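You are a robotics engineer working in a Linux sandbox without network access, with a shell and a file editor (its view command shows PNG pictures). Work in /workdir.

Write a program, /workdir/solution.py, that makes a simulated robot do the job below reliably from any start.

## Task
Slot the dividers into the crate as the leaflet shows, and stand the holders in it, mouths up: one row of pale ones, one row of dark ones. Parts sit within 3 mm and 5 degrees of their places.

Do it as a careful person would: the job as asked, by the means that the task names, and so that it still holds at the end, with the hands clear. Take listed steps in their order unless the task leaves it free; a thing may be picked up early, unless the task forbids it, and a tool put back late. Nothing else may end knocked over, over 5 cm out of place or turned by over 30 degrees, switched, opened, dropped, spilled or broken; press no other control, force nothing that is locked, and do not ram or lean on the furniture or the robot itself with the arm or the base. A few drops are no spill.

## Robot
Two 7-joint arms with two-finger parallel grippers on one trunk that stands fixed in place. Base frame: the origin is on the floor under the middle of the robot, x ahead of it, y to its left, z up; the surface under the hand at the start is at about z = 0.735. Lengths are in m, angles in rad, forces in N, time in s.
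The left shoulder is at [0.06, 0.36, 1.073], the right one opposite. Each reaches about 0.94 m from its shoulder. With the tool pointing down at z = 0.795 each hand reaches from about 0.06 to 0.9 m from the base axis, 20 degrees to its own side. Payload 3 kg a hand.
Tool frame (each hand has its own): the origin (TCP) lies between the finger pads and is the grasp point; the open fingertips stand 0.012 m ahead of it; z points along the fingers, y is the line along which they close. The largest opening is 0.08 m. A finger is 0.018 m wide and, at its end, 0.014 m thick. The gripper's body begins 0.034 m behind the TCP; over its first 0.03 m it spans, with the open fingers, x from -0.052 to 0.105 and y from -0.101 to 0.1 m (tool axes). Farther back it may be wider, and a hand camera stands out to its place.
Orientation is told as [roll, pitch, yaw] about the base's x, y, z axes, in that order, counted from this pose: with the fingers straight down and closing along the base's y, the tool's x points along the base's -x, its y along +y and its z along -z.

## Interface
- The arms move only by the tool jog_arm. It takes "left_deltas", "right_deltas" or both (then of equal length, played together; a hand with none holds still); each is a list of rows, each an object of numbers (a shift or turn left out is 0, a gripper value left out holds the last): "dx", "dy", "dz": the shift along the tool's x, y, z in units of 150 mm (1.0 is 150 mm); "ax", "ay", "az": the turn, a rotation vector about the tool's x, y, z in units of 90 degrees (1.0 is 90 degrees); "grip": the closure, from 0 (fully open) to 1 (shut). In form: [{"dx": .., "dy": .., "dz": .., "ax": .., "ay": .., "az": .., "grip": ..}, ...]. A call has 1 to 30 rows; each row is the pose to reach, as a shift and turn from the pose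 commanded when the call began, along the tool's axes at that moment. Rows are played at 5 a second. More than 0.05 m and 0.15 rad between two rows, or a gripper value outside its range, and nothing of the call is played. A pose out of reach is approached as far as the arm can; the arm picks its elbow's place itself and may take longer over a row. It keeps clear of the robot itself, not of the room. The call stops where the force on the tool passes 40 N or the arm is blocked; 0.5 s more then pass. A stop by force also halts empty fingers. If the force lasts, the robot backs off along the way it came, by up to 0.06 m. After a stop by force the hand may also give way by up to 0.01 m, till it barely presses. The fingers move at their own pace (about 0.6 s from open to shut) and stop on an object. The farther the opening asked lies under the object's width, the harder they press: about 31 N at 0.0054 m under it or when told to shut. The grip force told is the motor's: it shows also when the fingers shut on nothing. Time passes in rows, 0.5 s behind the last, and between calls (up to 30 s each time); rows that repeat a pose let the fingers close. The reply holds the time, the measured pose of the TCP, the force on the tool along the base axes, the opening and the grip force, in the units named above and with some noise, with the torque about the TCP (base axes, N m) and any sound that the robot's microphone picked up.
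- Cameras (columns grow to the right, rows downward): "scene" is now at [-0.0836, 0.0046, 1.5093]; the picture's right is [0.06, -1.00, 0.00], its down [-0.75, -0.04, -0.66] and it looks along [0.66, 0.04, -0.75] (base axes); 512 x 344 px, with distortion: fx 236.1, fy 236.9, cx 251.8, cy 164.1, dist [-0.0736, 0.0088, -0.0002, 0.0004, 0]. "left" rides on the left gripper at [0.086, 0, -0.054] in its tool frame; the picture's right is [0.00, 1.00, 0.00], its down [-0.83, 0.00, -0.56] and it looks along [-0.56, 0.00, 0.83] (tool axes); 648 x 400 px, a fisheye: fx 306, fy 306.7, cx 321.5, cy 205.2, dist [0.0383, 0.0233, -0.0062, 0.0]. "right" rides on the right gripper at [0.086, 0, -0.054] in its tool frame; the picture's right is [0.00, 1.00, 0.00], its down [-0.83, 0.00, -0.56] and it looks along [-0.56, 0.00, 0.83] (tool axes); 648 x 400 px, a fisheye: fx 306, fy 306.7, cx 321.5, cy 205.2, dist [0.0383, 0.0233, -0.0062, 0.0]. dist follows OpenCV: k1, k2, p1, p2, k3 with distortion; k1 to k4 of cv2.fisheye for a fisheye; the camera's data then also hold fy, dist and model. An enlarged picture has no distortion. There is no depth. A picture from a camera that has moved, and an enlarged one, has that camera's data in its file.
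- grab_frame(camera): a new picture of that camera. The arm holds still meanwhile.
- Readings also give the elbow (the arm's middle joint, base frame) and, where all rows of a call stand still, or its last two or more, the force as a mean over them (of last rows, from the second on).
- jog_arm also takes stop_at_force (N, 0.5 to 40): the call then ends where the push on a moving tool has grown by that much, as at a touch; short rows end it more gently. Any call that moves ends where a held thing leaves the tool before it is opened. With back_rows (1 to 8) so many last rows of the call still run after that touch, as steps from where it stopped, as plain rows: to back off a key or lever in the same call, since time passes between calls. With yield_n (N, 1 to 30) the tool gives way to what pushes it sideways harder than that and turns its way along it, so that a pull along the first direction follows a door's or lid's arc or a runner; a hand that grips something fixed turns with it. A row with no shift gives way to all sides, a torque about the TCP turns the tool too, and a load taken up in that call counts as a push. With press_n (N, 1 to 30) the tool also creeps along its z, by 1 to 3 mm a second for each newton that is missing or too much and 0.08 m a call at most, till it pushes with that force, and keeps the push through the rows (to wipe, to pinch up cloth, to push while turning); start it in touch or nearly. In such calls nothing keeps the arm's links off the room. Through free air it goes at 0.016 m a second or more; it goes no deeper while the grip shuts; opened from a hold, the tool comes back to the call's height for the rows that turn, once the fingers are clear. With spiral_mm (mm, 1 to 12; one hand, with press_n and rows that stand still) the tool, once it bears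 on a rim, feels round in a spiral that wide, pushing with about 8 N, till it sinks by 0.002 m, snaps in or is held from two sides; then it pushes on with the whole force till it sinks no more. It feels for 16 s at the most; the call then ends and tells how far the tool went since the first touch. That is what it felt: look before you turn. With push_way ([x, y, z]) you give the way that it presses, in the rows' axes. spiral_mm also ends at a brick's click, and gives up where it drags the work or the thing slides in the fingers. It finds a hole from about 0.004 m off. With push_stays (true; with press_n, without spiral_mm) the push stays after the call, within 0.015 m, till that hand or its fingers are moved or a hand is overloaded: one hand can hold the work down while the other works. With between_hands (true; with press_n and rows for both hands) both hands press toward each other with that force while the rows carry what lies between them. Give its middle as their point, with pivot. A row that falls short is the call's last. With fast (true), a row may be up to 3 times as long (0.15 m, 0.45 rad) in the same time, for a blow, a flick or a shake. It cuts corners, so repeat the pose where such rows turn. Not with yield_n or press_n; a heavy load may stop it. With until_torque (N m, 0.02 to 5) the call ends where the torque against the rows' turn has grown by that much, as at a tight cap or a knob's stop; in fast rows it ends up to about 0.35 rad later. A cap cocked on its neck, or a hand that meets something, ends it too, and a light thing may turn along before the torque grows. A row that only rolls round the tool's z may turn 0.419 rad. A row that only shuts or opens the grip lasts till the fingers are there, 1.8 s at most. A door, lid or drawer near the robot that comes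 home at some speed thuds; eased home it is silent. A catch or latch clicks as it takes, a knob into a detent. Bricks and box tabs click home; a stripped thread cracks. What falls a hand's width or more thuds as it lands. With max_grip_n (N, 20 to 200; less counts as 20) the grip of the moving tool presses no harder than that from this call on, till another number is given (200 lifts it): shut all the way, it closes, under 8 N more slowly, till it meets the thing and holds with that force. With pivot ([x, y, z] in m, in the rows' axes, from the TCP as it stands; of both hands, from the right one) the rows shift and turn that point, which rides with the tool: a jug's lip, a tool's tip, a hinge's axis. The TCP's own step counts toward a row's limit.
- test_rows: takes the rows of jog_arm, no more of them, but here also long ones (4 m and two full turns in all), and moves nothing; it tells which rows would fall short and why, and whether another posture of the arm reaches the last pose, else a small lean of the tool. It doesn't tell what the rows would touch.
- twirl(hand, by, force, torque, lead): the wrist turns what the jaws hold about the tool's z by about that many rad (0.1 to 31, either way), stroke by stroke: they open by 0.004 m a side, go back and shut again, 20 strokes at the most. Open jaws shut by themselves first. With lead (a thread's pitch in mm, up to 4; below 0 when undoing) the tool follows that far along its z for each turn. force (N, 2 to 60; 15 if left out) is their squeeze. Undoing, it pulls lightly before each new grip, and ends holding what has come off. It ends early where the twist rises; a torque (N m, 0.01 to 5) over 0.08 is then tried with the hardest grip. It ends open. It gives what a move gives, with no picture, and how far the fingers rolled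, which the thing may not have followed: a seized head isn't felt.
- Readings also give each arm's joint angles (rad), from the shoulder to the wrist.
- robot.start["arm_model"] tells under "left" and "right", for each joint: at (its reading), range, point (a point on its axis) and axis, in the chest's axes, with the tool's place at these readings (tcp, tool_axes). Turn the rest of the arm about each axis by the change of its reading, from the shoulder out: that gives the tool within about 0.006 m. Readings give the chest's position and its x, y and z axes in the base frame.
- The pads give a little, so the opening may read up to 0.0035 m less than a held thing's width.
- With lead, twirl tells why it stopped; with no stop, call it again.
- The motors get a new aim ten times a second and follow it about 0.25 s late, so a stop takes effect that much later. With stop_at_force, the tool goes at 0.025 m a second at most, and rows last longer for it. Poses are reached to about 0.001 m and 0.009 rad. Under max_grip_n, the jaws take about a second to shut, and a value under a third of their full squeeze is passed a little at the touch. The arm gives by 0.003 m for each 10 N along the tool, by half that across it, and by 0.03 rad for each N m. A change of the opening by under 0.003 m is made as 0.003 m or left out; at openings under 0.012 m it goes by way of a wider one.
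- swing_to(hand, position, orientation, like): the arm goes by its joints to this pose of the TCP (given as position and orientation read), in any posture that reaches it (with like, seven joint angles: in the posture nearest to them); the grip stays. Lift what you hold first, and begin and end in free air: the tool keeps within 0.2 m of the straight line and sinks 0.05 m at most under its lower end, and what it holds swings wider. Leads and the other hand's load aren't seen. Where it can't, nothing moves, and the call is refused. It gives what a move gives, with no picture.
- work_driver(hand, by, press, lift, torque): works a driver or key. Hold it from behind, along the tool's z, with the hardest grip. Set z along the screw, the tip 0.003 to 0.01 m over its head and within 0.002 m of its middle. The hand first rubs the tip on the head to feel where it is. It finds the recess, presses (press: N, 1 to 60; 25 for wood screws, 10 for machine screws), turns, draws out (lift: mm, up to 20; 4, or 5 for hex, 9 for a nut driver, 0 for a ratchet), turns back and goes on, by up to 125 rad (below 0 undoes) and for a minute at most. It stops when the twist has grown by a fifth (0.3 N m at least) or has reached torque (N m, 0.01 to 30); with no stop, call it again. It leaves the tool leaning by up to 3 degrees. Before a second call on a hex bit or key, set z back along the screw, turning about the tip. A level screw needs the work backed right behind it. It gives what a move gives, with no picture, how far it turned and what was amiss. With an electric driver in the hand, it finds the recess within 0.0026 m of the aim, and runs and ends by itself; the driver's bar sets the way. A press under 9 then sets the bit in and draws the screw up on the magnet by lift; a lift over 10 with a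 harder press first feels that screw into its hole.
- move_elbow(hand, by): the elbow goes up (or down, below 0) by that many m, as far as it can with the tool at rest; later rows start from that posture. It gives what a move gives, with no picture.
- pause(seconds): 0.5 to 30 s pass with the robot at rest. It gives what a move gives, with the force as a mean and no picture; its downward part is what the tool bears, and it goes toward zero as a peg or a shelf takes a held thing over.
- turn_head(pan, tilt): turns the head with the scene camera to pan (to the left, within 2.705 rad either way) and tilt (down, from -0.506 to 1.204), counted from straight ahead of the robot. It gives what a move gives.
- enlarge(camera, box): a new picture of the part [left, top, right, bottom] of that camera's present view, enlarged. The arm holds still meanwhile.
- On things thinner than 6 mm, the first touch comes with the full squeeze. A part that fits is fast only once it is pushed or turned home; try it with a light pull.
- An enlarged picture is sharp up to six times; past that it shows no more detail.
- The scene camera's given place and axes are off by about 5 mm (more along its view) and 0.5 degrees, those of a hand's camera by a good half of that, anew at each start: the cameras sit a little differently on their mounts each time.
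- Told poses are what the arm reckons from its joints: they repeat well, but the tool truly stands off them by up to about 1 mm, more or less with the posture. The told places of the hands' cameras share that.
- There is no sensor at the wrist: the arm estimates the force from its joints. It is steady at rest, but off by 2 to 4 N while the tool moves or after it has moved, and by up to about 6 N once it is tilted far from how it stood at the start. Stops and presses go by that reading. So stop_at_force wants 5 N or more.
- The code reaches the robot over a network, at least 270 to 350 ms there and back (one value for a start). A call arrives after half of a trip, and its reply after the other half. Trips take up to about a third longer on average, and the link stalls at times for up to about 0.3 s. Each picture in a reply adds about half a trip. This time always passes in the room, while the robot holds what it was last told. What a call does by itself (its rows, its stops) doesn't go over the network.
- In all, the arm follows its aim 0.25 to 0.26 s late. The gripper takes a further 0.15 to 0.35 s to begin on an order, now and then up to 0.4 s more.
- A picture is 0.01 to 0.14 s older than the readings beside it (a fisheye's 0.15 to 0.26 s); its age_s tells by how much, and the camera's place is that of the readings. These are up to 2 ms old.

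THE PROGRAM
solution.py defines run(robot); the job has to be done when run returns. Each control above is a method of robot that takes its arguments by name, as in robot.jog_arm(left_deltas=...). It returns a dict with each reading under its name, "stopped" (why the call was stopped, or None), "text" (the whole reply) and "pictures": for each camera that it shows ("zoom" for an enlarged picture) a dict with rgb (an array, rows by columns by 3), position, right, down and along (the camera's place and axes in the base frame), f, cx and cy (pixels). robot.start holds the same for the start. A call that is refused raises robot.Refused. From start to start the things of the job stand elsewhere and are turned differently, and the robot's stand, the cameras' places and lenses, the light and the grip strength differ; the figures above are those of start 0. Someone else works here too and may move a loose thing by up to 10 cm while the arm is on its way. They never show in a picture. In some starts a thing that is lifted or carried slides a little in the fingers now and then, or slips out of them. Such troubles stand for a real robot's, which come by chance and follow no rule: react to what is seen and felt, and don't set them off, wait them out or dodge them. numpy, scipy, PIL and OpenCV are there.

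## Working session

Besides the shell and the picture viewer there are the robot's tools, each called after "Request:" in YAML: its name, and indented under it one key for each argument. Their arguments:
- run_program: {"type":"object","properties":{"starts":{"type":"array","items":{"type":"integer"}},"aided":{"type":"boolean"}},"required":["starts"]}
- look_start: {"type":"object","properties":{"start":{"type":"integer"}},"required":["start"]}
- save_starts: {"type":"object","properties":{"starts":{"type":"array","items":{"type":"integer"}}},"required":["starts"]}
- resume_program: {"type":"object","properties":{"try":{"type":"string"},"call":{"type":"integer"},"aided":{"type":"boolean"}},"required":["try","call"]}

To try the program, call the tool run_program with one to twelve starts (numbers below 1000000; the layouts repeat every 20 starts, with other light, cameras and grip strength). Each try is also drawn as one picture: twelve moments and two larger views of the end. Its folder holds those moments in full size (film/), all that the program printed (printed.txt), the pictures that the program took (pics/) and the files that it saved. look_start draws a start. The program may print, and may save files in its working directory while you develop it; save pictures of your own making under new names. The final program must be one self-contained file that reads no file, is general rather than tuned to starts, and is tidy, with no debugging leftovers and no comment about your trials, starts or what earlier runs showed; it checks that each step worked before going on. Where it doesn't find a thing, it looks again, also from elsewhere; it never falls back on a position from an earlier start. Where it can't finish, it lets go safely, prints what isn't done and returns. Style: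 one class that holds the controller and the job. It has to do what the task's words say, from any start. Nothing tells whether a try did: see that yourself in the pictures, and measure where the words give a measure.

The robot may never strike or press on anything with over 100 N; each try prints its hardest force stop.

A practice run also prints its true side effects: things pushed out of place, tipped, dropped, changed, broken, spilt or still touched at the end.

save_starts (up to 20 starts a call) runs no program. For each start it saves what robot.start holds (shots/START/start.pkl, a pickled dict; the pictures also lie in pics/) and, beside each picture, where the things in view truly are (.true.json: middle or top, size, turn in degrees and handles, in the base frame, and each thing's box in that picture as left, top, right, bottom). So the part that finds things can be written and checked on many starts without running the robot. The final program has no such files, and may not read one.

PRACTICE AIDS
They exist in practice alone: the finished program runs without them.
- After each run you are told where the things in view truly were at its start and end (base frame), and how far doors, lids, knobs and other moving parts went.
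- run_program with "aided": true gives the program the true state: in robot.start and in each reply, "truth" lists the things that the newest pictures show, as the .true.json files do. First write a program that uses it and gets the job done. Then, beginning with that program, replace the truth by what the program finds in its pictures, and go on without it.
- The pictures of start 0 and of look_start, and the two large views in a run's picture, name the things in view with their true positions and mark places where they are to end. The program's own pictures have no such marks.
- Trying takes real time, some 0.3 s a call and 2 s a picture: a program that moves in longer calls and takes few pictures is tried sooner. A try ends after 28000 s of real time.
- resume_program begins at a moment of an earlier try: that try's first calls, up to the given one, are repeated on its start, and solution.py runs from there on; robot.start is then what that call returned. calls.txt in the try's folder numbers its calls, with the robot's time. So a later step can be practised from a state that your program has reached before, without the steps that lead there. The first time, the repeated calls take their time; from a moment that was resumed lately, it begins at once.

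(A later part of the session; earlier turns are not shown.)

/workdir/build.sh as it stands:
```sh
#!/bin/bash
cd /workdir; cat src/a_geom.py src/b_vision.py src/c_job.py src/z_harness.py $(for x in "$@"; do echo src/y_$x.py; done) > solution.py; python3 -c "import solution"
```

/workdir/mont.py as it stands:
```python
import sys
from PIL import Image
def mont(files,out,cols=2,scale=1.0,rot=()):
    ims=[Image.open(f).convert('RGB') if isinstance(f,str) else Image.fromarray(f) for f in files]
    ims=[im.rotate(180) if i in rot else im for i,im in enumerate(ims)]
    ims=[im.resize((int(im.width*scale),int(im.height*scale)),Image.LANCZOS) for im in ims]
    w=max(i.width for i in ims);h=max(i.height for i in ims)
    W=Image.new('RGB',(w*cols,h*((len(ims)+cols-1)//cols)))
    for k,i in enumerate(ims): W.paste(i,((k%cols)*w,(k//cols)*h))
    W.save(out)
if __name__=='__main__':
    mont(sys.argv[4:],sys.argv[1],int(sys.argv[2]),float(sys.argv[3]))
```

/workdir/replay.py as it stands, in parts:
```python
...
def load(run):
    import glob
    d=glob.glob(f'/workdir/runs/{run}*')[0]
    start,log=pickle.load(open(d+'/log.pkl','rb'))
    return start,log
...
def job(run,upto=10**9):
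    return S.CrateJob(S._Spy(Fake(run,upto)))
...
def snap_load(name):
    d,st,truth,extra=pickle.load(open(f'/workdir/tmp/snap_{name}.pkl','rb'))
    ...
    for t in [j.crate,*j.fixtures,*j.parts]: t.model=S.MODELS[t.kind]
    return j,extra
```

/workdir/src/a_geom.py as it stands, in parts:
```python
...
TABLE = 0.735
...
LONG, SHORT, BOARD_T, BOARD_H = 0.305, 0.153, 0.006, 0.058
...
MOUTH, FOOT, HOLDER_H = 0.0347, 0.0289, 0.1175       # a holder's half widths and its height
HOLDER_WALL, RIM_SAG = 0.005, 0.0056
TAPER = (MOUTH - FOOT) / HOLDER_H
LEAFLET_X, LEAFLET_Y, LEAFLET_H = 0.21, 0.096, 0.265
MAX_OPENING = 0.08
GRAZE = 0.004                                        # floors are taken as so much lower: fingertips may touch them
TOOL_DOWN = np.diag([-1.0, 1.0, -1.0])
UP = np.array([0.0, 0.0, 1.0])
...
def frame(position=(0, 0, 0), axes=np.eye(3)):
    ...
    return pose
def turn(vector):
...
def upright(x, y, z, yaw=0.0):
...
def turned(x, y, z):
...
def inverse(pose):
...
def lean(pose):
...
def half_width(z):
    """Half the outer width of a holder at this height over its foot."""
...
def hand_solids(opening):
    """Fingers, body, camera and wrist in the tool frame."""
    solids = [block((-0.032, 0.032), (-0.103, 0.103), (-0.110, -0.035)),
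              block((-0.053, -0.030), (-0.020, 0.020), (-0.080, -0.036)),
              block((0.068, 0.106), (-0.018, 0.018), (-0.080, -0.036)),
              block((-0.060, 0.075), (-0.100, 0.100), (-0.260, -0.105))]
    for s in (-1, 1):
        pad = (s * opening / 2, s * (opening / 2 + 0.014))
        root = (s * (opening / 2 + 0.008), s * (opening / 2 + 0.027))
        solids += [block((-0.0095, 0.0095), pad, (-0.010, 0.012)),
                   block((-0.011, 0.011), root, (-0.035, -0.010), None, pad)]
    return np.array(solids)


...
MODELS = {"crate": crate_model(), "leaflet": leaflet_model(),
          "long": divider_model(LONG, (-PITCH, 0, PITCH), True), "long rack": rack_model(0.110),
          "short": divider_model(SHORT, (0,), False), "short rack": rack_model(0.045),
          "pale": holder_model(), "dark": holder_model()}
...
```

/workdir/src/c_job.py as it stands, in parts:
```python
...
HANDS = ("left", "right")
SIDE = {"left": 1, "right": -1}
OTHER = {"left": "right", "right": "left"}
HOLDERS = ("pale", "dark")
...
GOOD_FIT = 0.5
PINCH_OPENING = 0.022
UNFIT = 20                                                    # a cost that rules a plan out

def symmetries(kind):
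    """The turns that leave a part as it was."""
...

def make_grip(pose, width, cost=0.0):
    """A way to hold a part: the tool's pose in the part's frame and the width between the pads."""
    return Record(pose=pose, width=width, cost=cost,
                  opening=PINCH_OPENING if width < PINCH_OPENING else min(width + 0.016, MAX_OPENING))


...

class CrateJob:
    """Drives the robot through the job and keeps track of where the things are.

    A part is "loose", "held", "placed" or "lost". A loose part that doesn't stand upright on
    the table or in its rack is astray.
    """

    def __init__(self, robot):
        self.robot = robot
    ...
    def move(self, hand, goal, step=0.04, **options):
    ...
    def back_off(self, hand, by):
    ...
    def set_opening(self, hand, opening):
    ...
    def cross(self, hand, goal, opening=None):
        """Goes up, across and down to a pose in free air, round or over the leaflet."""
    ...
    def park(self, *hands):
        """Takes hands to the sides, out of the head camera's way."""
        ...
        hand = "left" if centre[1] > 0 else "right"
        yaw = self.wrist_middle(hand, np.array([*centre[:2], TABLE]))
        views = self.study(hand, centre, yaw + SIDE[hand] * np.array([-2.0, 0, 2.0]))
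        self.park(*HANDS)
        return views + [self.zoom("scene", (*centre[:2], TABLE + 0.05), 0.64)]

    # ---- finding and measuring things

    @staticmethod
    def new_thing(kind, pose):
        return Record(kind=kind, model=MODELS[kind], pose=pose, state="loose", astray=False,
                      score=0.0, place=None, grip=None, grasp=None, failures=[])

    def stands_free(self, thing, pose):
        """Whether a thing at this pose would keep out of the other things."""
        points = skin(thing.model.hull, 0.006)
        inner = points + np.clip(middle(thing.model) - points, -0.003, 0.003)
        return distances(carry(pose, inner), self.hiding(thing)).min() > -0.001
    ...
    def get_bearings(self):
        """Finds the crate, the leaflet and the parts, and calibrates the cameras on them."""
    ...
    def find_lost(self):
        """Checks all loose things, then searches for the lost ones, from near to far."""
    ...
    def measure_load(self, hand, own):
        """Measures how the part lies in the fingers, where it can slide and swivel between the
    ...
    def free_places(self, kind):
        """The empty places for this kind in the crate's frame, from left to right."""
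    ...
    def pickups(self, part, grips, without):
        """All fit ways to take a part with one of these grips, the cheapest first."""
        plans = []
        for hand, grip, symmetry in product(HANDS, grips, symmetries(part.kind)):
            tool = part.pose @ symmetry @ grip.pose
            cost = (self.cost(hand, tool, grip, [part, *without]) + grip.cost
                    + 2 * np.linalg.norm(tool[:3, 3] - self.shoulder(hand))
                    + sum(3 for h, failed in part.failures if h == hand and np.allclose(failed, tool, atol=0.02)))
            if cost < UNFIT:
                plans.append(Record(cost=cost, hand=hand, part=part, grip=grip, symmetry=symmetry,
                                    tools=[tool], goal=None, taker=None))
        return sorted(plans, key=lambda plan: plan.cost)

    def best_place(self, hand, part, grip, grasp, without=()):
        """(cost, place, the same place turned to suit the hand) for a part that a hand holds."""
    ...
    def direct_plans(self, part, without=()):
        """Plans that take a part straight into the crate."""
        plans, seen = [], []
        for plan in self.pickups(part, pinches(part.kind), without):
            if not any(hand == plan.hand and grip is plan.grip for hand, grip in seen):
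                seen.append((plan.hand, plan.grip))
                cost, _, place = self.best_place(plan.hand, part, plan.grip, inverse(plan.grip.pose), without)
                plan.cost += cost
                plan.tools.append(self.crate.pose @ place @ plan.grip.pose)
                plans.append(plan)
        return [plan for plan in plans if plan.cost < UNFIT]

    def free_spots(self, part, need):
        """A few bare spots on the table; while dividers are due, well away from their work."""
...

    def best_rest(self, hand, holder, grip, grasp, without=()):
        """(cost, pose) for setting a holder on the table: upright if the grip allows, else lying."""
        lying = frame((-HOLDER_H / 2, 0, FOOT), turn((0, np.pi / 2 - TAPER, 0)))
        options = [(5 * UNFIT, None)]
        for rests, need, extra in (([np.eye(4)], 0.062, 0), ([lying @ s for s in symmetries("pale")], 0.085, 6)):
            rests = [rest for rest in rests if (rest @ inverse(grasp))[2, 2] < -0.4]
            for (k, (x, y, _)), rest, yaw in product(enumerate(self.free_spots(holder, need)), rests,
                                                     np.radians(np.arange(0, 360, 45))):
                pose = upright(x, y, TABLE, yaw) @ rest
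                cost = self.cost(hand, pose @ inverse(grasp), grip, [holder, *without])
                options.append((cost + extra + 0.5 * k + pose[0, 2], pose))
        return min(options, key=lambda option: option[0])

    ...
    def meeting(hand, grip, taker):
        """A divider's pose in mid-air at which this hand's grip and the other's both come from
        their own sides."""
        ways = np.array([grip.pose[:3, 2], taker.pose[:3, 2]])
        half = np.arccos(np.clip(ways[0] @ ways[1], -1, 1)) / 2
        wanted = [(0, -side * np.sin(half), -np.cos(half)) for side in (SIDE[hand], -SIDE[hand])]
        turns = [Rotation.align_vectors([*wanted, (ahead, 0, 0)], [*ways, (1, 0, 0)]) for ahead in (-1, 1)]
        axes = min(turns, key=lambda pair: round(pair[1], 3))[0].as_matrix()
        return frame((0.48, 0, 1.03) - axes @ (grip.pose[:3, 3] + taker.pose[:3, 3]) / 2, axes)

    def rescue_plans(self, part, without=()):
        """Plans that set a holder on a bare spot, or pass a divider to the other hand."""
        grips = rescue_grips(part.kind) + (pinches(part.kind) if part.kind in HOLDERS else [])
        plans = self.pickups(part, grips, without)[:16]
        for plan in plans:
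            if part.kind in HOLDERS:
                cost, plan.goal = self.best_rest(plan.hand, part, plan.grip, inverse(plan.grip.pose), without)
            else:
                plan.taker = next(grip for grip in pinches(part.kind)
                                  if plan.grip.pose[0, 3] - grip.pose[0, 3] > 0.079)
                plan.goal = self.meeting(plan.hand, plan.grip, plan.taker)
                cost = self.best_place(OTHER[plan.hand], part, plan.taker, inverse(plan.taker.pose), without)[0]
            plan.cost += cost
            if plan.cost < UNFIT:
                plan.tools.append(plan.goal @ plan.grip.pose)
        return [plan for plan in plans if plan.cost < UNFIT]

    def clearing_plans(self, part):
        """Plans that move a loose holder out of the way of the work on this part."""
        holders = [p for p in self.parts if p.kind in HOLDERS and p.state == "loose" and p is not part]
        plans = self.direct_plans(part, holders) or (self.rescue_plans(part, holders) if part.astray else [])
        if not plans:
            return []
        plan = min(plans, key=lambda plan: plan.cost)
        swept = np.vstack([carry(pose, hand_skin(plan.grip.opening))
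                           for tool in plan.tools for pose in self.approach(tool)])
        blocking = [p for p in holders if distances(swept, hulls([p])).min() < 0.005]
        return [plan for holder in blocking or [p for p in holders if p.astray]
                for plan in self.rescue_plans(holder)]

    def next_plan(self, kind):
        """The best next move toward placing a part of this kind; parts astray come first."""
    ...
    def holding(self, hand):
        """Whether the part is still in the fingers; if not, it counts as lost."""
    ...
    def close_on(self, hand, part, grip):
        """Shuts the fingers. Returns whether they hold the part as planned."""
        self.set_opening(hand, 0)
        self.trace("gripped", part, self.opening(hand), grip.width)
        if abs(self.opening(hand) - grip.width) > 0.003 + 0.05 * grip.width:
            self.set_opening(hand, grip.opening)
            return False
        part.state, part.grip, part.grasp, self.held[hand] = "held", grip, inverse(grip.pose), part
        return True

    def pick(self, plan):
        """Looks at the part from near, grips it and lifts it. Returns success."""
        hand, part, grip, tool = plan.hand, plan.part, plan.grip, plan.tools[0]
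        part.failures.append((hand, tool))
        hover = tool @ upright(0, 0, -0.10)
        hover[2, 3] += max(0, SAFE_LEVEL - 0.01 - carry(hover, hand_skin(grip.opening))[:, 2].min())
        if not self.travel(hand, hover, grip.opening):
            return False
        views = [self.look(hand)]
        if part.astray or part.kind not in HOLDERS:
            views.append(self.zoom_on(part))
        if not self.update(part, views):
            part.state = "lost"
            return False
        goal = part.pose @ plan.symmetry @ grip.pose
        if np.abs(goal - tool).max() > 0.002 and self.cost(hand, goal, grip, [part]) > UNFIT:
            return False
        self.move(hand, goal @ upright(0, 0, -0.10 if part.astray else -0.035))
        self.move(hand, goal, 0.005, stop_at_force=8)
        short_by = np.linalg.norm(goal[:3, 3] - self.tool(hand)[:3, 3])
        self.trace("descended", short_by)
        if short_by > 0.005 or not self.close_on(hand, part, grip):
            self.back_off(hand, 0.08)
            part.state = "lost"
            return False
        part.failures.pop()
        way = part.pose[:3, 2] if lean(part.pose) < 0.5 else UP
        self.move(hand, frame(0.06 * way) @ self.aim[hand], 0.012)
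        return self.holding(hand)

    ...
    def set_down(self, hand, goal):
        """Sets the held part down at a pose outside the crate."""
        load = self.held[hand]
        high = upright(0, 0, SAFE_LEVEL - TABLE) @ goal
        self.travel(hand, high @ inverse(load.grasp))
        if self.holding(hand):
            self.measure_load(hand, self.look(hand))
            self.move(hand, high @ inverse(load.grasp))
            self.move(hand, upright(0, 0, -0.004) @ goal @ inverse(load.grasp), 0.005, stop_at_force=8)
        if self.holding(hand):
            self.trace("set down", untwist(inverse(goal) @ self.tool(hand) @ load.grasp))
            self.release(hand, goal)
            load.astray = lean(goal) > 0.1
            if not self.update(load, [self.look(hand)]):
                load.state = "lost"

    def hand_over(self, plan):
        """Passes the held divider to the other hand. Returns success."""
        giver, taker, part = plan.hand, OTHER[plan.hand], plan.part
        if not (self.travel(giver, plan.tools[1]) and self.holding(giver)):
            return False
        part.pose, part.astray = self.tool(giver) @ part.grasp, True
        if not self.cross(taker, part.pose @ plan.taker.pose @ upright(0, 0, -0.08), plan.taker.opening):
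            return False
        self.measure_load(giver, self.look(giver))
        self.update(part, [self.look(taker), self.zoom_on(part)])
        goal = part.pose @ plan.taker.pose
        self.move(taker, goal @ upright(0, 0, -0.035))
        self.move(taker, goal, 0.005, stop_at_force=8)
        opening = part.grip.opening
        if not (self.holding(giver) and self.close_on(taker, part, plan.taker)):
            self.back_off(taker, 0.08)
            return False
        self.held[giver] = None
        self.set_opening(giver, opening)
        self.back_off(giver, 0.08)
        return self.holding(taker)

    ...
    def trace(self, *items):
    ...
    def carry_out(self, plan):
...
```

View /workdir/tmp/a.png

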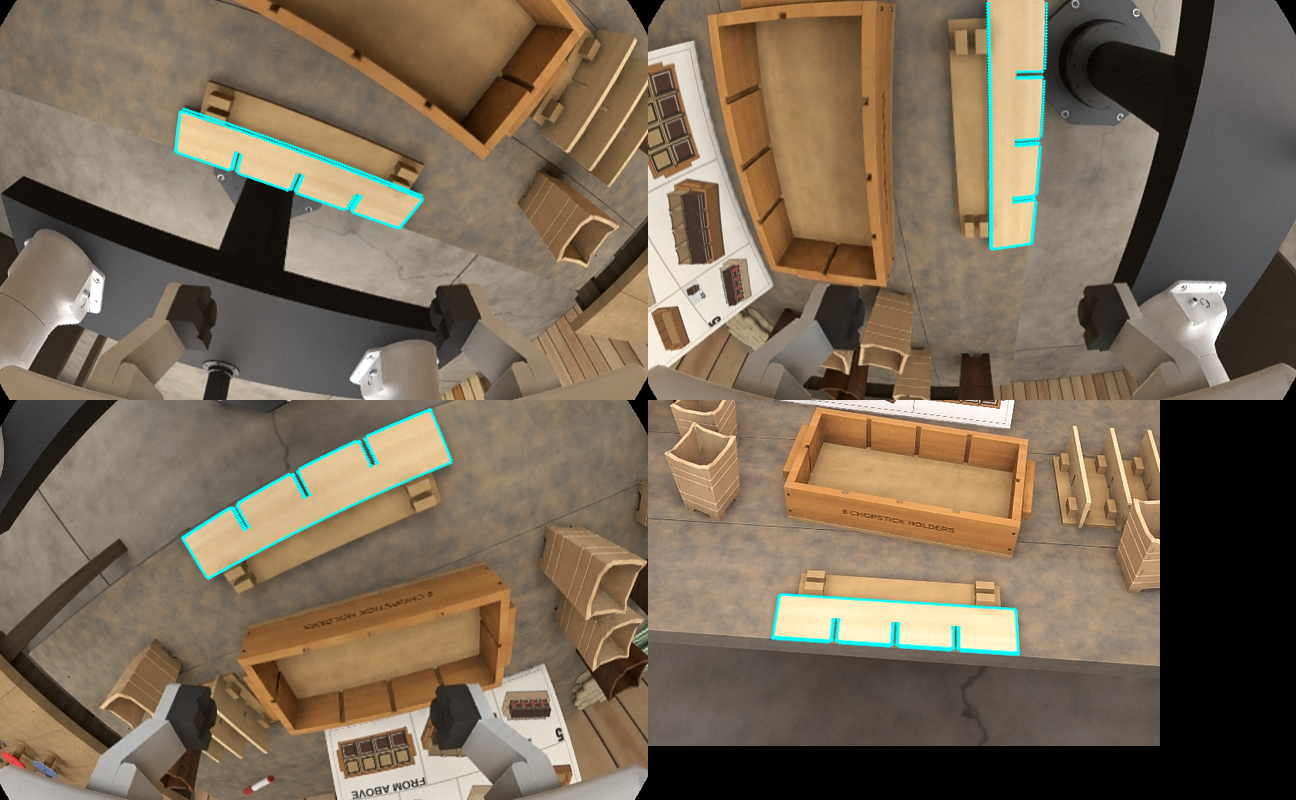

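```bash
cd /workdir && python3 - <<'EOF'
p='src/c_job.py'; s=open(p).read()
def swap(a,b,new):
    global s
    i=s.index(a); j=s.index(b,i); s=s[:i]+new+s[j:]
swap("def make_grip(","class CrateJob",'''def make_grip(pose, width, spare=0.016, cost=0.0, skew=0.0):
    """A way to hold a part: the tool's pose in the part's frame and the width between the pads.
    The open hand may come in rolled by `skew`; the part then turns to the pads as they shut."""
    return Record(pose=pose, way_in=pose @ turned(skew, 0, 0), width=width, cost=cost, skew=skew,
                  opening=round(min(width + spare + 0.024 * abs(skew), MAX_OPENING), 3))


def pinches(kind, skews=(0,)):
    """Grips from above that fit into the crate: on a holder's wall, on a divider's top edge."""
    if kind in HOLDERS:
        z = HOLDER_H - 0.017
        wall = frame((0, HOLDER_WALL / 2 - half_width(z), z), turn((TAPER, 0, 0)))
        return [make_grip(wall @ turned(0, 0, yaw) @ frame(axes=TOOL_DOWN), HOLDER_WALL, 0.017)
                for yaw in (0, np.pi)]
    offsets = (0, -0.04, -0.11) if kind == "long" else (-0.02, -0.045)
    return [make_grip(frame((x, 0, BOARD_H - 0.009), TOOL_DOWN), BOARD_T, cost=1.5 * k + 8 * abs(skew), skew=skew)
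            for (k, x), skew in product(enumerate(offsets), skews)]


def rescue_grips(kind):
    """Further grips for a fallen part: across a holder at many angles; across a divider's width,
    as deep as the fingertips get, or on its bottom edge."""
    grips = []
    if kind in HOLDERS:
        for angle, z, yaw in product(np.radians((0, 25, 45, 65, 90, 115, 135)),
                                     (0.03, 0.06, 0.088), (0, np.pi)):
            back = turn((0, angle, 0))[:, 2]
            spot = z * UP + back * ((MODELS[kind].hull[0] @ back).max() - z * back[2] - 0.028)
            if abs(spot[0]) < 0.02 and 0.015 < spot[2] < 0.102:
                axes = turn((0, angle, 0)) @ turn((0, 0, yaw)) @ TOOL_DOWN
                grips.append(make_grip(frame(spot, axes), 2 * half_width(spot[2]), cost=1))
        return grips + pinches(kind)
    for k, x in enumerate((0.045, 0.11, 0.14, 0) if kind == "long" else (0.06, 0.036, 0)):
        for side, bite, roll in product((-1, 1), (0.012, 0.0065, 0.0045, 0.0033), (0, -0.06, 0.06, -0.2, 0.2)):
            axes = np.c_[(1, 0, 0), (0, 0, side), (0, -side, 0)]
            back = FINGERTIP + BOARD_T / 2 - bite - abs(roll) * BOARD_H / 2
            pose = frame((x, side * back, BOARD_H / 2), axes) @ turned(roll, 0, 0)
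            grips.append(make_grip(pose, BOARD_H, 0.009, 0.5 * k + 0.015 / bite + 6 * abs(roll)))
        grips += [make_grip(frame((x or 0.018, 0, 0.009)), BOARD_T, cost=0.5 * k + 2 + 8 * abs(skew), skew=skew)
                  for skew in SKEWS]
    return grips


''')
s=s.replace("PINCH_OPENING = 0.022\n","SKEWS = (0, -0.25, 0.25, -0.5, 0.5, -0.75, 0.75)\n")
s=s.replace("            tool = part.pose @ symmetry @ grip.pose\n","            tool = part.pose @ symmetry @ grip.way_in\n")
s=s.replace("for plan in self.pickups(part, pinches(part.kind), without):","for plan in self.pickups(part, pinches(part.kind, SKEWS if part.astray else (0,)), without):")
s=s.replace("goal = part.pose @ plan.symmetry @ grip.pose\n","goal = part.pose @ plan.symmetry @ grip.way_in\n")
swap("    def best_rest(self","    @staticmethod\n    def meeting",'''    def best_rest(self, hand, part, grip, grasp, without=()):
        """(cost, pose) for setting a part on the table: a holder upright if the grip allows,
        else lying; a divider flat."""
        if part.kind in HOLDERS:
            lying = frame((-HOLDER_H / 2, 0, FOOT), turn((0, np.pi / 2 - TAPER, 0)))
            ways = [(np.eye(4), 0.062, 0), (lying, 0.085, 6)]
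        else:
            flat = frame((0, BOARD_H / 2, BOARD_T / 2), turn((np.pi / 2, 0, 0)))
            ways = [(flat, part.model.hull[0, :, 0].max() + 0.02, 6)]
        options = [(5 * UNFIT, None)]
        for way, need, extra in ways:
            rests = [way @ s for s in symmetries(part.kind) if (way @ s @ inverse(grasp))[2, 2] < -0.4]
            spots = self.free_spots(part, need) if rests else []
            for (k, (x, y, _)), rest, yaw in product(enumerate(spots), rests[:1], np.radians(np.arange(0, 360, 45))):
                pose = upright(x, y, TABLE, yaw) @ rest
                cost = self.cost(hand, pose @ inverse(grasp), grip, [part, *without])
                options.append((cost + extra + 0.5 * k + pose[0, 2], pose))
        return min(options, key=lambda option: option[0])

''')
swap("    def rescue_plans(self","    def clearing_plans(self",'''    def rescue_plans(self, part, without=()):
        """Plans that pass a divider to the other hand, or set a part on a bare spot."""
        plans = self.pickups(part, rescue_grips(part.kind), without)[:24]
        for plan in plans:
            grip = plan.grip
            if part.kind not in HOLDERS:
                apart = 0.079 if grip.width == BOARD_H else -1
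                plan.taker = next((g for g in pinches(part.kind) if grip.pose[0, 3] - g.pose[0, 3] > apart), None)
            if plan.taker:
                plan.goal = self.meeting(plan.hand, grip, plan.taker)
                cost = self.best_place(OTHER[plan.hand], part, plan.taker, inverse(plan.taker.pose), without)[0]
            else:
                cost, plan.goal = self.best_rest(plan.hand, part, grip, inverse(grip.pose), without)
            plan.cost += cost
            if plan.cost < UNFIT:
                plan.tools.append(plan.goal @ grip.pose)
        return [plan for plan in plans if plan.cost < UNFIT]

''')
s=s.replace("        if abs(self.opening(hand) - grip.width) > 0.003 + 0.05 * grip.width:\n","        if not -0.003 - 0.05 * grip.width < self.opening(hand) - grip.width < 0.004 + 0.024 * abs(grip.skew):\n")
swap("        if not self.cross(taker, part.pose","        self.measure_load(giver",'''        near = part.pose @ plan.taker.pose @ upright(0, 0, -0.08)
        if not (self.cross(taker, near @ upright(0, 0, -0.08), plan.taker.opening) and self.move(taker, near)):
            return False
''')
s=s.replace("        self.back_off(giver, 0.08)\n","        self.back_off(giver, 0.14)\n")
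s=s.replace("            load.astray = lean(goal) > 0.1\n","            load.astray = lean(goal) > 0.1\n")
open(p,'w').write(s)
p='src/a_geom.py'; s=open(p).read()
s=s.replace("MAX_OPENING = 0.08\n","MAX_OPENING, FINGERTIP = 0.08, 0.012\n").replace("pad, (-0.010, 0.012))","pad, (-0.010, FINGERTIP))")
open(p,'w').write(s)
EOF
cat > src/y_drill.py <<'EOF'

# dev: lets parts fall on purpose, to practise the recovery
_rng = None
_pick = CrateJob.pick
def _pick_drop(job, plan):
    ok = _pick(job, plan)
    if ok and job.drop_next:
        job.drop_next = False
        h = _rng.uniform(0, 0.085)
        job.move(plan.hand, upright(*_rng.uniform(-0.004, 0.004, 2), h) @ job.aim[plan.hand])
        job.set_opening(plan.hand, 0.016); job.set_opening(plan.hand, 0)
        job.trace("DROP", h + 0.06)
        return job.holding(plan.hand)
    return ok
CrateJob.pick = _pick_drop
def _snap(job, name, extra=None):
    _pickle.dump(({k: v for k, v in vars(job).items() if k != "robot"}, dict(job.robot.start), job.robot.truth, extra), open(f"snap_{name}.pkl", "wb"))
def _drill(job):
    global _rng
    _rng = np.random.default_rng(int(abs(job.robot.start["left_position"][0]) * 1e4) + DRILL_SEED)
    job.drop_next = False
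    job.get_bearings()
    for k, kind in enumerate(DRILL):
        job.drop_next = True
        before = len(job.free_places(kind)); why = "tries"
        for _ in range(6):
            if any(p.state == "lost" for p in job.parts) and not job.find_lost():
                why = "not found"; break
            if len(job.free_places(kind)) < before:
                why = None; break
            if any(p.astray and p.state == "loose" for p in job.parts): _snap(job, f"{k}_{_}")
            plan = job.next_plan(kind)
            if plan is None or (not plan.part.astray and plan.goal is None and any(p.astray and p.kind == kind and p.state == "loose" for p in job.parts) and not DRILL_ON):
                why = "no plan"; break
            job.trace("plan", plan.part, plan.hand, plan.cost, plan.grip.pose[:3, 3], plan.grip.width, plan.grip.skew, "taker" if plan.taker else "goal" * (plan.goal is not None))
            job.carry_out(plan)
        job.trace("DRILL", k, kind, why or "ok")
        if why:
            for p in [p for p in job.parts if p.state == "lost" or p.astray and p.state == "loose"]:
                job.parts = [q for q in job.parts if q is not p]
                if p.state == "loose": job.fixtures.append(p)
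    job.park(*HANDS)
CrateJob.run = _drill
DRILL, DRILL_SEED, DRILL_ON = ("long", "short", "short", "pale", "dark", "pale"), 0, False
EOF
./build.sh; cat > t17.py <<'EOF'
from replay import *
import time
j,(views,centre)=snap_load('012_start8_fallen')
p=[p for p in j.parts if p.kind=='long'][0]
t=time.time()
print([(q.hand,round(q.cost,2)) for q in j.direct_plans(p)])
for q in sorted(j.rescue_plans(p),key=lambda q:q.cost)[:5]: print(q.hand,round(q.cost,2),q.grip.pose[:3,3],q.tools[0][:3,2],q.taker.pose[:3,3],q.tools[1][:3,3],q.tools[1][:3,0],q.tools[1][:3,2],(q.goal@q.taker.pose)[:3,2])
print(time.time()-t)
EOF
python3 t17.py
```

```text
[]
left 7.58 [ 0.045  -0.0117  0.029 ] [ 0.1544  0.0019 -0.988 ] [-0.04   0.     0.049] [0.4375 0.0112 1.0271] [-1.  0.  0.] [ 0.     -0.7071 -0.7071] [ 0.      0.7071 -0.7071]
right 7.62 [0.045  0.0117 0.029 ] [ 0.1544  0.0019 -0.988 ] [-0.04   0.     0.049] [ 0.4375 -0.0112  1.0271] [-1.  0.  0.] [ 0.      0.7071 -0.7071] [ 0.     -0.7071 -0.7071]
left 7.79 [ 0.045 -0.01   0.029] [ 0.0948  0.0014 -0.9955] [-0.04   0.     0.049] [0.4375 0.0107 1.0268] [-1.  0.  0.] [ 0.     -0.728  -0.6856] [ 0.      0.728  -0.6856]
right 7.83 [0.045 0.01  0.029] [ 0.0948  0.0014 -0.9955] [-0.04   0.     0.049] [ 0.4375 -0.0107  1.0268] [-1.  0.  0.] [ 0.      0.728  -0.6856] [ 0.     -0.728  -0.6856]
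left 8.59 [ 0.14   -0.0117  0.029 ] [ 0.1544  0.0019 -0.988 ] [0.    0.    0.049] [0.41   0.0112 1.0271] [-1.  0.  0.] [ 0.     -0.7071 -0.7071] [ 0.      0.7071 -0.7071]
1.0745484828948975/workdir/solution.py:1280: UserWarning: Optimal rotation is not uniquely or poorly defined for the given sets of vectors.
  turns = [Rotation.align_vectors([*wanted, (ahead, 0, 0)], [*ways, (1, 0, 0)]) for ahead in (-1, 1)]
```

```bash
cd /workdir && python3 - <<'EOF'
p='src/c_job.py'; s=open(p).read()
def swap(a,b,new):
    global s
    i=s.index(a); j=s.index(b,i); s=s[:i]+new+s[j:]
swap("        ways = np.array([grip.pose[:3, 2]","        return frame((0.48",'''        a, b = grip.pose[:3, 2], taker.pose[:3, 2]
        leftward = SIDE[hand] * (b - a) / np.linalg.norm(b - a)
        upward = np.cross((1, 0, 0), leftward)
        upward *= -1 if upward @ (a + b) > 0 else 1
        axes = np.array([np.cross(leftward, upward), leftward, upward])
''')
open(p,'w').write(s)
EOF
./build.sh; python3 t17.py | cut -c1-200 | head -3; ./build.sh drill
```

```text
[]
left 7.58 [ 0.045  -0.0117  0.029 ] [ 0.1544  0.0019 -0.988 ] [-0.04   0.     0.049] [0.4375 0.0112 1.0271] [-1.  0.  0.] [ 0.     -0.7071 -0.7071] [ 0.      0.7071 -0.7071]
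right 7.62 [0.045  0.0117 0.029 ] [ 0.1544  0.0019 -0.988 ] [-0.04   0.     0.049] [ 0.4375 -0.0112  1.0271] [-1.  0.  0.] [ 0.      0.7071 -0.7071] [ 0.     -0.7071 -0.7071]
```

Request:
run_program:
  starts: [1,4,8,10,14,17]
  aided: true

```text
start 1: the program ran to its end; ended at 751 s after 352 calls; force stops 0; side effects: none; picture: runs/013_start1/film.png
truly, at the start (base frame, m): carrying crate middle [0.534, 0.105, 0.77], turned -78.0 degrees; long divider middle [0.385, 0.1, 0.772], turned -90.0 degrees; short divider middle [0.59, -0.15, 0.772], turned 0.0 degrees; short divider middle [0.59, -0.205, 0.772], turned 0.0 degrees; short divider middle [0.59, -0.26, 0.772], turned 0.0 degrees; bare holder middle [0.382, 0.415, 0.794], turned -55.0 degrees; bare holder middle [0.591, 0.5, 0.794], turned -144.0 degrees; bare holder middle [0.684, 0.37, 0.794], turned -87.0 degrees; bare holder middle [0.643, -0.358, 0.794], turned 32.0 degrees; stained holder middle [0.387, 0.573, 0.794], turned 71.0 degrees; stained holder middle [0.558, 0.39, 0.794], turned -71.0 degrees; stained holder middle [0.714, 0.473, 0.794], turned 28.0 degrees; stained holder middle [0.385, -0.22, 0.794], turned -137.0 degrees; leaflet middle [0.857, 0.082, 0.868], turned -106.0 degrees
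truly, at the end (base frame, m): carrying crate middle [0.534, 0.105, 0.77], turned -78.0 degrees; long divider middle [0.414, 0.103, 0.754], turned -76.0 degrees; short divider middle [0.56, -0.089, 0.738], turned 8.0 degrees; short divider middle [0.593, -0.228, 0.764], turned 0.0 degrees; short divider middle [0.55, 0.031, 0.772], turned 12.0 degrees; bare holder middle [0.549, 0.224, 0.802], turned -78.0 degrees; bare holder middle [0.564, 0.149, 0.802], turned -169.0 degrees; bare holder middle [0.684, 0.37, 0.794], turned -87.0 degrees; bare holder middle [0.643, -0.358, 0.794], turned 32.0 degrees; stained holder middle [0.387, 0.573, 0.794], turned 71.0 degrees; stained holder middle [0.558, 0.39, 0.794], turned -71.0 degrees; stained holder middle [0.714, 0.473, 0.794], turned 28.0 degrees; stained holder middle [0.521, -0.015, 0.802], turned -78.0 degrees

start 4: the program ran to its end; ended at 685 s after 346 calls; force stops 0; side effects: none; picture: runs/013_start4/film.png
truly, at the start (base frame, m): carrying crate middle [0.601, 0.077, 0.77], turned -75.0 degrees; long divider middle [0.385, 0.1, 0.772], turned -90.0 degrees; short divider middle [0.59, -0.15, 0.772], turned 0.0 degrees; short divider middle [0.59, -0.205, 0.772], turned 0.0 degrees; short divider middle [0.59, -0.26, 0.772], turned 0.0 degrees; bare holder middle [0.429, 0.374, 0.794], turned -12.0 degrees; bare holder middle [0.568, 0.56, 0.794], turned -97.0 degrees; bare holder middle [0.736, 0.359, 0.794], turned -71.0 degrees; bare holder middle [0.428, -0.227, 0.794], turned -14.0 degrees; stained holder middle [0.453, 0.566, 0.794], turned 108.0 degrees; stained holder middle [0.628, 0.341, 0.794], turned -165.0 degrees; stained holder middle [0.731, 0.476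, 0.794], turned 34.0 degrees; stained holder middle [0.404, -0.111, 0.794], turned -2.0 degrees; leaflet middle [0.872, 0.007, 0.868], turned -93.0 degrees
truly, at the end (base frame, m): carrying crate middle [0.601, 0.077, 0.77], turned -75.0 degrees; long divider middle [0.602, 0.077, 0.772], turned -75.0 degrees; short divider middle [0.586, -0.123, 0.755], turned 0.0 degrees; short divider middle [0.622, 0.004, 0.772], turned -165.0 degrees; short divider middle [0.589, -0.263, 0.764], turned 14.0 degrees; bare holder middle [0.609, 0.197, 0.802], turned -75.0 degrees; bare holder middle [0.599, 0.51, 0.794], turned -97.0 degrees; bare holder middle [0.736, 0.359, 0.794], turned -71.0 degrees; bare holder middle [0.669, -0.023, 0.802], turned 16.0 degrees; stained holder middle [0.453, 0.566, 0.794], turned 108.0 degrees; stained holder middle [0.628, 0.341, 0.794], turned -165.0 degrees; stained holder middle [0.731, 0.476, 0.794], turned 34.0 degrees; stained holder middle [0.596, -0.043, 0.802], turned 15.0 degrees

start 8: the program ran to its end; ended at 672 s after 360 calls; force stops 0; side effects: none; picture: runs/013_start8/film.png
truly, at the start (base frame, m): carrying crate middle [0.615, -0.005, 0.77], turned -98.0 degrees; long divider middle [0.435, 0.0, 0.772], turned -90.0 degrees; short divider middle [0.64, -0.25, 0.772], turned 0.0 degrees; short divider middle [0.64, -0.305, 0.772], turned 0.0 degrees; short divider middle [0.64, -0.36, 0.772], turned 0.0 degrees; bare holder middle [0.578, 0.28, 0.794], turned 70.0 degrees; bare holder middle [0.567, 0.465, 0.794], turned 82.0 degrees; bare holder middle [0.681, 0.302, 0.794], turned -101.0 degrees; bare holder middle [0.497, -0.327, 0.794], turned -82.0 degrees; stained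 holder middle [0.444, 0.495, 0.794], turned -92.0 degrees; stained holder middle [0.798, 0.357, 0.794], turned 84.0 degrees; stained holder middle [0.714, 0.465, 0.794], turned 100.0 degrees; stained holder middle [0.683, -0.445, 0.794], turned -106.0 degrees
truly, at the end (base frame, m): carrying crate middle [0.615, -0.005, 0.77], turned -98.0 degrees; long divider middle [0.615, -0.005, 0.772], turned -98.0 degrees; short divider middle [0.63, -0.234, 0.764], turned -38.0 degrees; short divider middle [0.615, -0.005, 0.772], turned -9.0 degrees; short divider middle [0.604, -0.08, 0.772], turned -8.0 degrees; bare holder middle [0.578, 0.28, 0.794], turned 70.0 degrees; bare holder middle [0.669, 0.102, 0.802], turned 172.0 degrees; bare holder middle [0.681, 0.302, 0.794], turned -101.0 degrees; bare holder middle [0.638, -0.123, 0.802], turned -98.0 degrees; stained holder middle [0.594, 0.113, 0.802], turned -99.0 degrees; stained holder middle [0.798, 0.357, 0.794], turned 84.0 degrees; stained holder middle [0.714, 0.465, 0.794], turned 100.0 degrees; stained holder middle [0.683, -0.445, 0.794], turned -106.0 degrees

start 10: the program ran to its end; ended at 1210 s after 270 calls; force stops 0; side effects: none; picture: runs/013_start10/film.png
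truly, at the start (base frame, m): carrying crate middle [0.484, -0.019, 0.77], turned -89.0 degrees; long divider middle [0.335, 0.0, 0.772], turned -90.0 degrees; short divider middle [0.54, -0.25, 0.772], turned 0.0 degrees; short divider middle [0.54, -0.305, 0.772], turned 0.0 degrees; short divider middle [0.54, -0.36, 0.772], turned 0.0 degrees; bare holder middle [0.321, 0.333, 0.794], turned 159.0 degrees; bare holder middle [0.465, 0.215, 0.794], turned -166.0 degrees; bare holder middle [0.469, 0.322, 0.794], turned -60.0 degrees; bare holder middle [0.428, -0.465, 0.794], turned -30.0 degrees; stained holder middle [0.442, 0.437, 0.794], turned -41.0 degrees; stained holder middle [0.667, 0.311, 0.794], turned -138.0 degrees; stained holder middle [0.586, 0.498, 0.794], turned 31.0 degrees; stained holder middle [0.335, -0.291, 0.794], turned 121.0 degrees; leaflet middle [0.789, -0.132, 0.868], turned -84.0 degrees
truly, at the end (base frame, m): carrying crate middle [0.484, -0.019, 0.77], turned -89.0 degrees; long divider middle [0.335, 0.0, 0.772], turned -90.0 degrees; short divider middle [0.54, -0.25, 0.772], turned 0.0 degrees; short divider middle [0.54, -0.305, 0.772], turned 0.0 degrees; short divider middle [0.538, -0.394, 0.752], turned 0.0 degrees; bare holder middle [0.321, 0.333, 0.794], turned 159.0 degrees; bare holder middle [0.465, 0.215, 0.794], turned -166.0 degrees; bare holder middle [0.469, 0.322, 0.794], turned -60.0 degrees; bare holder middle [0.428, -0.465, 0.794], turned -30.0 degrees; stained holder middle [0.442, 0.437, 0.794], turned -41.0 degrees; stained holder middle [0.667, 0.311, 0.794], turned -138.0 degrees; stained holder middle [0.586, 0.498, 0.794], turned 31.0 degrees; stained holder middle [0.335, -0.291, 0.794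], turned 121.0 degrees; leaflet middle [0.789, -0.132, 0.868], turned -84.0 degrees; marker pen middle [0.84, -0.44, 0.744], turned -65.0 degrees

start 14: the program ran to its end; ended at 827 s after 380 calls; force stops 0; side effects: none; picture: runs/013_start14/film.png
truly, at the start (base frame, m): carrying crate middle [0.571, 0.11, 0.77], turned -102.0 degrees; long divider middle [0.385, 0.1, 0.772], turned -90.0 degrees; short divider middle [0.59, -0.15, 0.772], turned 0.0 degrees; short divider middle [0.59, -0.205, 0.772], turned 0.0 degrees; short divider middle [0.59, -0.26, 0.772], turned 0.0 degrees; bare holder middle [0.364, 0.329, 0.794], turned 12.0 degrees; bare holder middle [0.731, 0.493, 0.794], turned -34.0 degrees; bare holder middle [0.605, 0.457, 0.794], turned -20.0 degrees; bare holder middle [0.634, -0.359, 0.794], turned -11.0 degrees; stained holder middle [0.416, 0.445, 0.794], turned -156.0 degrees; stained holder middle [0.522, 0.355, 0.794], turned -86.0 degrees; stained holder middle [0.365, 0.569, 0.794], turned -91.0 degrees; stained holder middle [0.434, -0.161, 0.794], turned 9.0 degrees; leaflet middle [0.865, 0.004, 0.868], turned -80.0 degrees
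truly, at the end (base frame, m): carrying crate middle [0.571, 0.11, 0.77], turned -102.0 degrees; long divider middle [0.572, 0.11, 0.772], turned -102.0 degrees; short divider middle [0.572, 0.111, 0.772], turned 168.0 degrees; short divider middle [0.59, -0.205, 0.772], turned 0.0 degrees; short divider middle [0.556, 0.036, 0.772], turned 168.0 degrees; bare holder middle [0.633, 0.214, 0.802], turned -102.0 degrees; bare holder middle [0.731, 0.493, 0.794], turned -34.0 degrees; bare holder middle [0.618, 0.14, 0.802], turned -102.0 degrees; bare holder middle [0.634, -0.359, 0.794], turned -11.0 degrees; stained holder middle [0.558, 0.23, 0.802], turned 168.0 degrees; stained holder middle [0.522, 0.355, 0.794], turned -86.0 degrees; stained holder middle [0.365, 0.569, 0.794], turned -91.0 degrees; stained holder middle [0.434, -0.161, 0.794], turned 9.0 degrees

start 17: the program ran to its end; ended at 708 s after 343 calls; force stops 0; side effects: none; picture: runs/013_start17/film.png
truly, at the start (base frame, m): carrying crate middle [0.693, 0.022, 0.77], turned -82.0 degrees; long divider middle [0.485, 0.05, 0.772], turned -90.0 degrees; short divider middle [0.69, -0.2, 0.772], turned 0.0 degrees; short divider middle [0.69, -0.255, 0.772], turned 0.0 degrees; short divider middle [0.69, -0.31, 0.772], turned 0.0 degrees; bare holder middle [0.49, 0.308, 0.794], turned -76.0 degrees; bare holder middle [0.586, 0.412, 0.794], turned -81.0 degrees; bare holder middle [0.656, 0.523, 0.794], turned -112.0 degrees; bare holder middle [0.522, -0.334, 0.794], turned -155.0 degrees; stained holder middle [0.481, 0.435, 0.794], turned 33.0 degrees; stained holder middle [0.68, 0.3, 0.794], turned -48.0 degrees; stained holder middle [0.843, 0.419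, 0.794], turned -92.0 degrees; stained holder middle [0.519, -0.236, 0.794], turned -93.0 degrees
truly, at the end (base frame, m): carrying crate middle [0.693, 0.022, 0.77], turned -82.0 degrees; long divider middle [0.693, 0.022, 0.772], turned -82.0 degrees; short divider middle [0.699, -0.198, 0.764], turned -10.0 degrees; short divider middle [0.704, -0.053, 0.772], turned -172.0 degrees; short divider middle [0.7, -0.345, 0.752], turned 0.0 degrees; bare holder middle [0.716, 0.14, 0.802], turned -82.0 degrees; bare holder middle [0.586, 0.412, 0.794], turned -81.0 degrees; bare holder middle [0.656, 0.523, 0.794], turned -112.0 degrees; bare holder middle [0.748, -0.086, 0.802], turned -172.0 degrees; stained holder middle [0.64, 0.13, 0.802], turned 8.0 degrees; stained holder middle [0.68, 0.3, 0.794], turned -48.0 degrees; stained holder middle [0.843, 0.419, 0.794], turned -92.0 degrees; stained holder middle [0.519, -0.236, 0.794], turned -93.0 degrees
```

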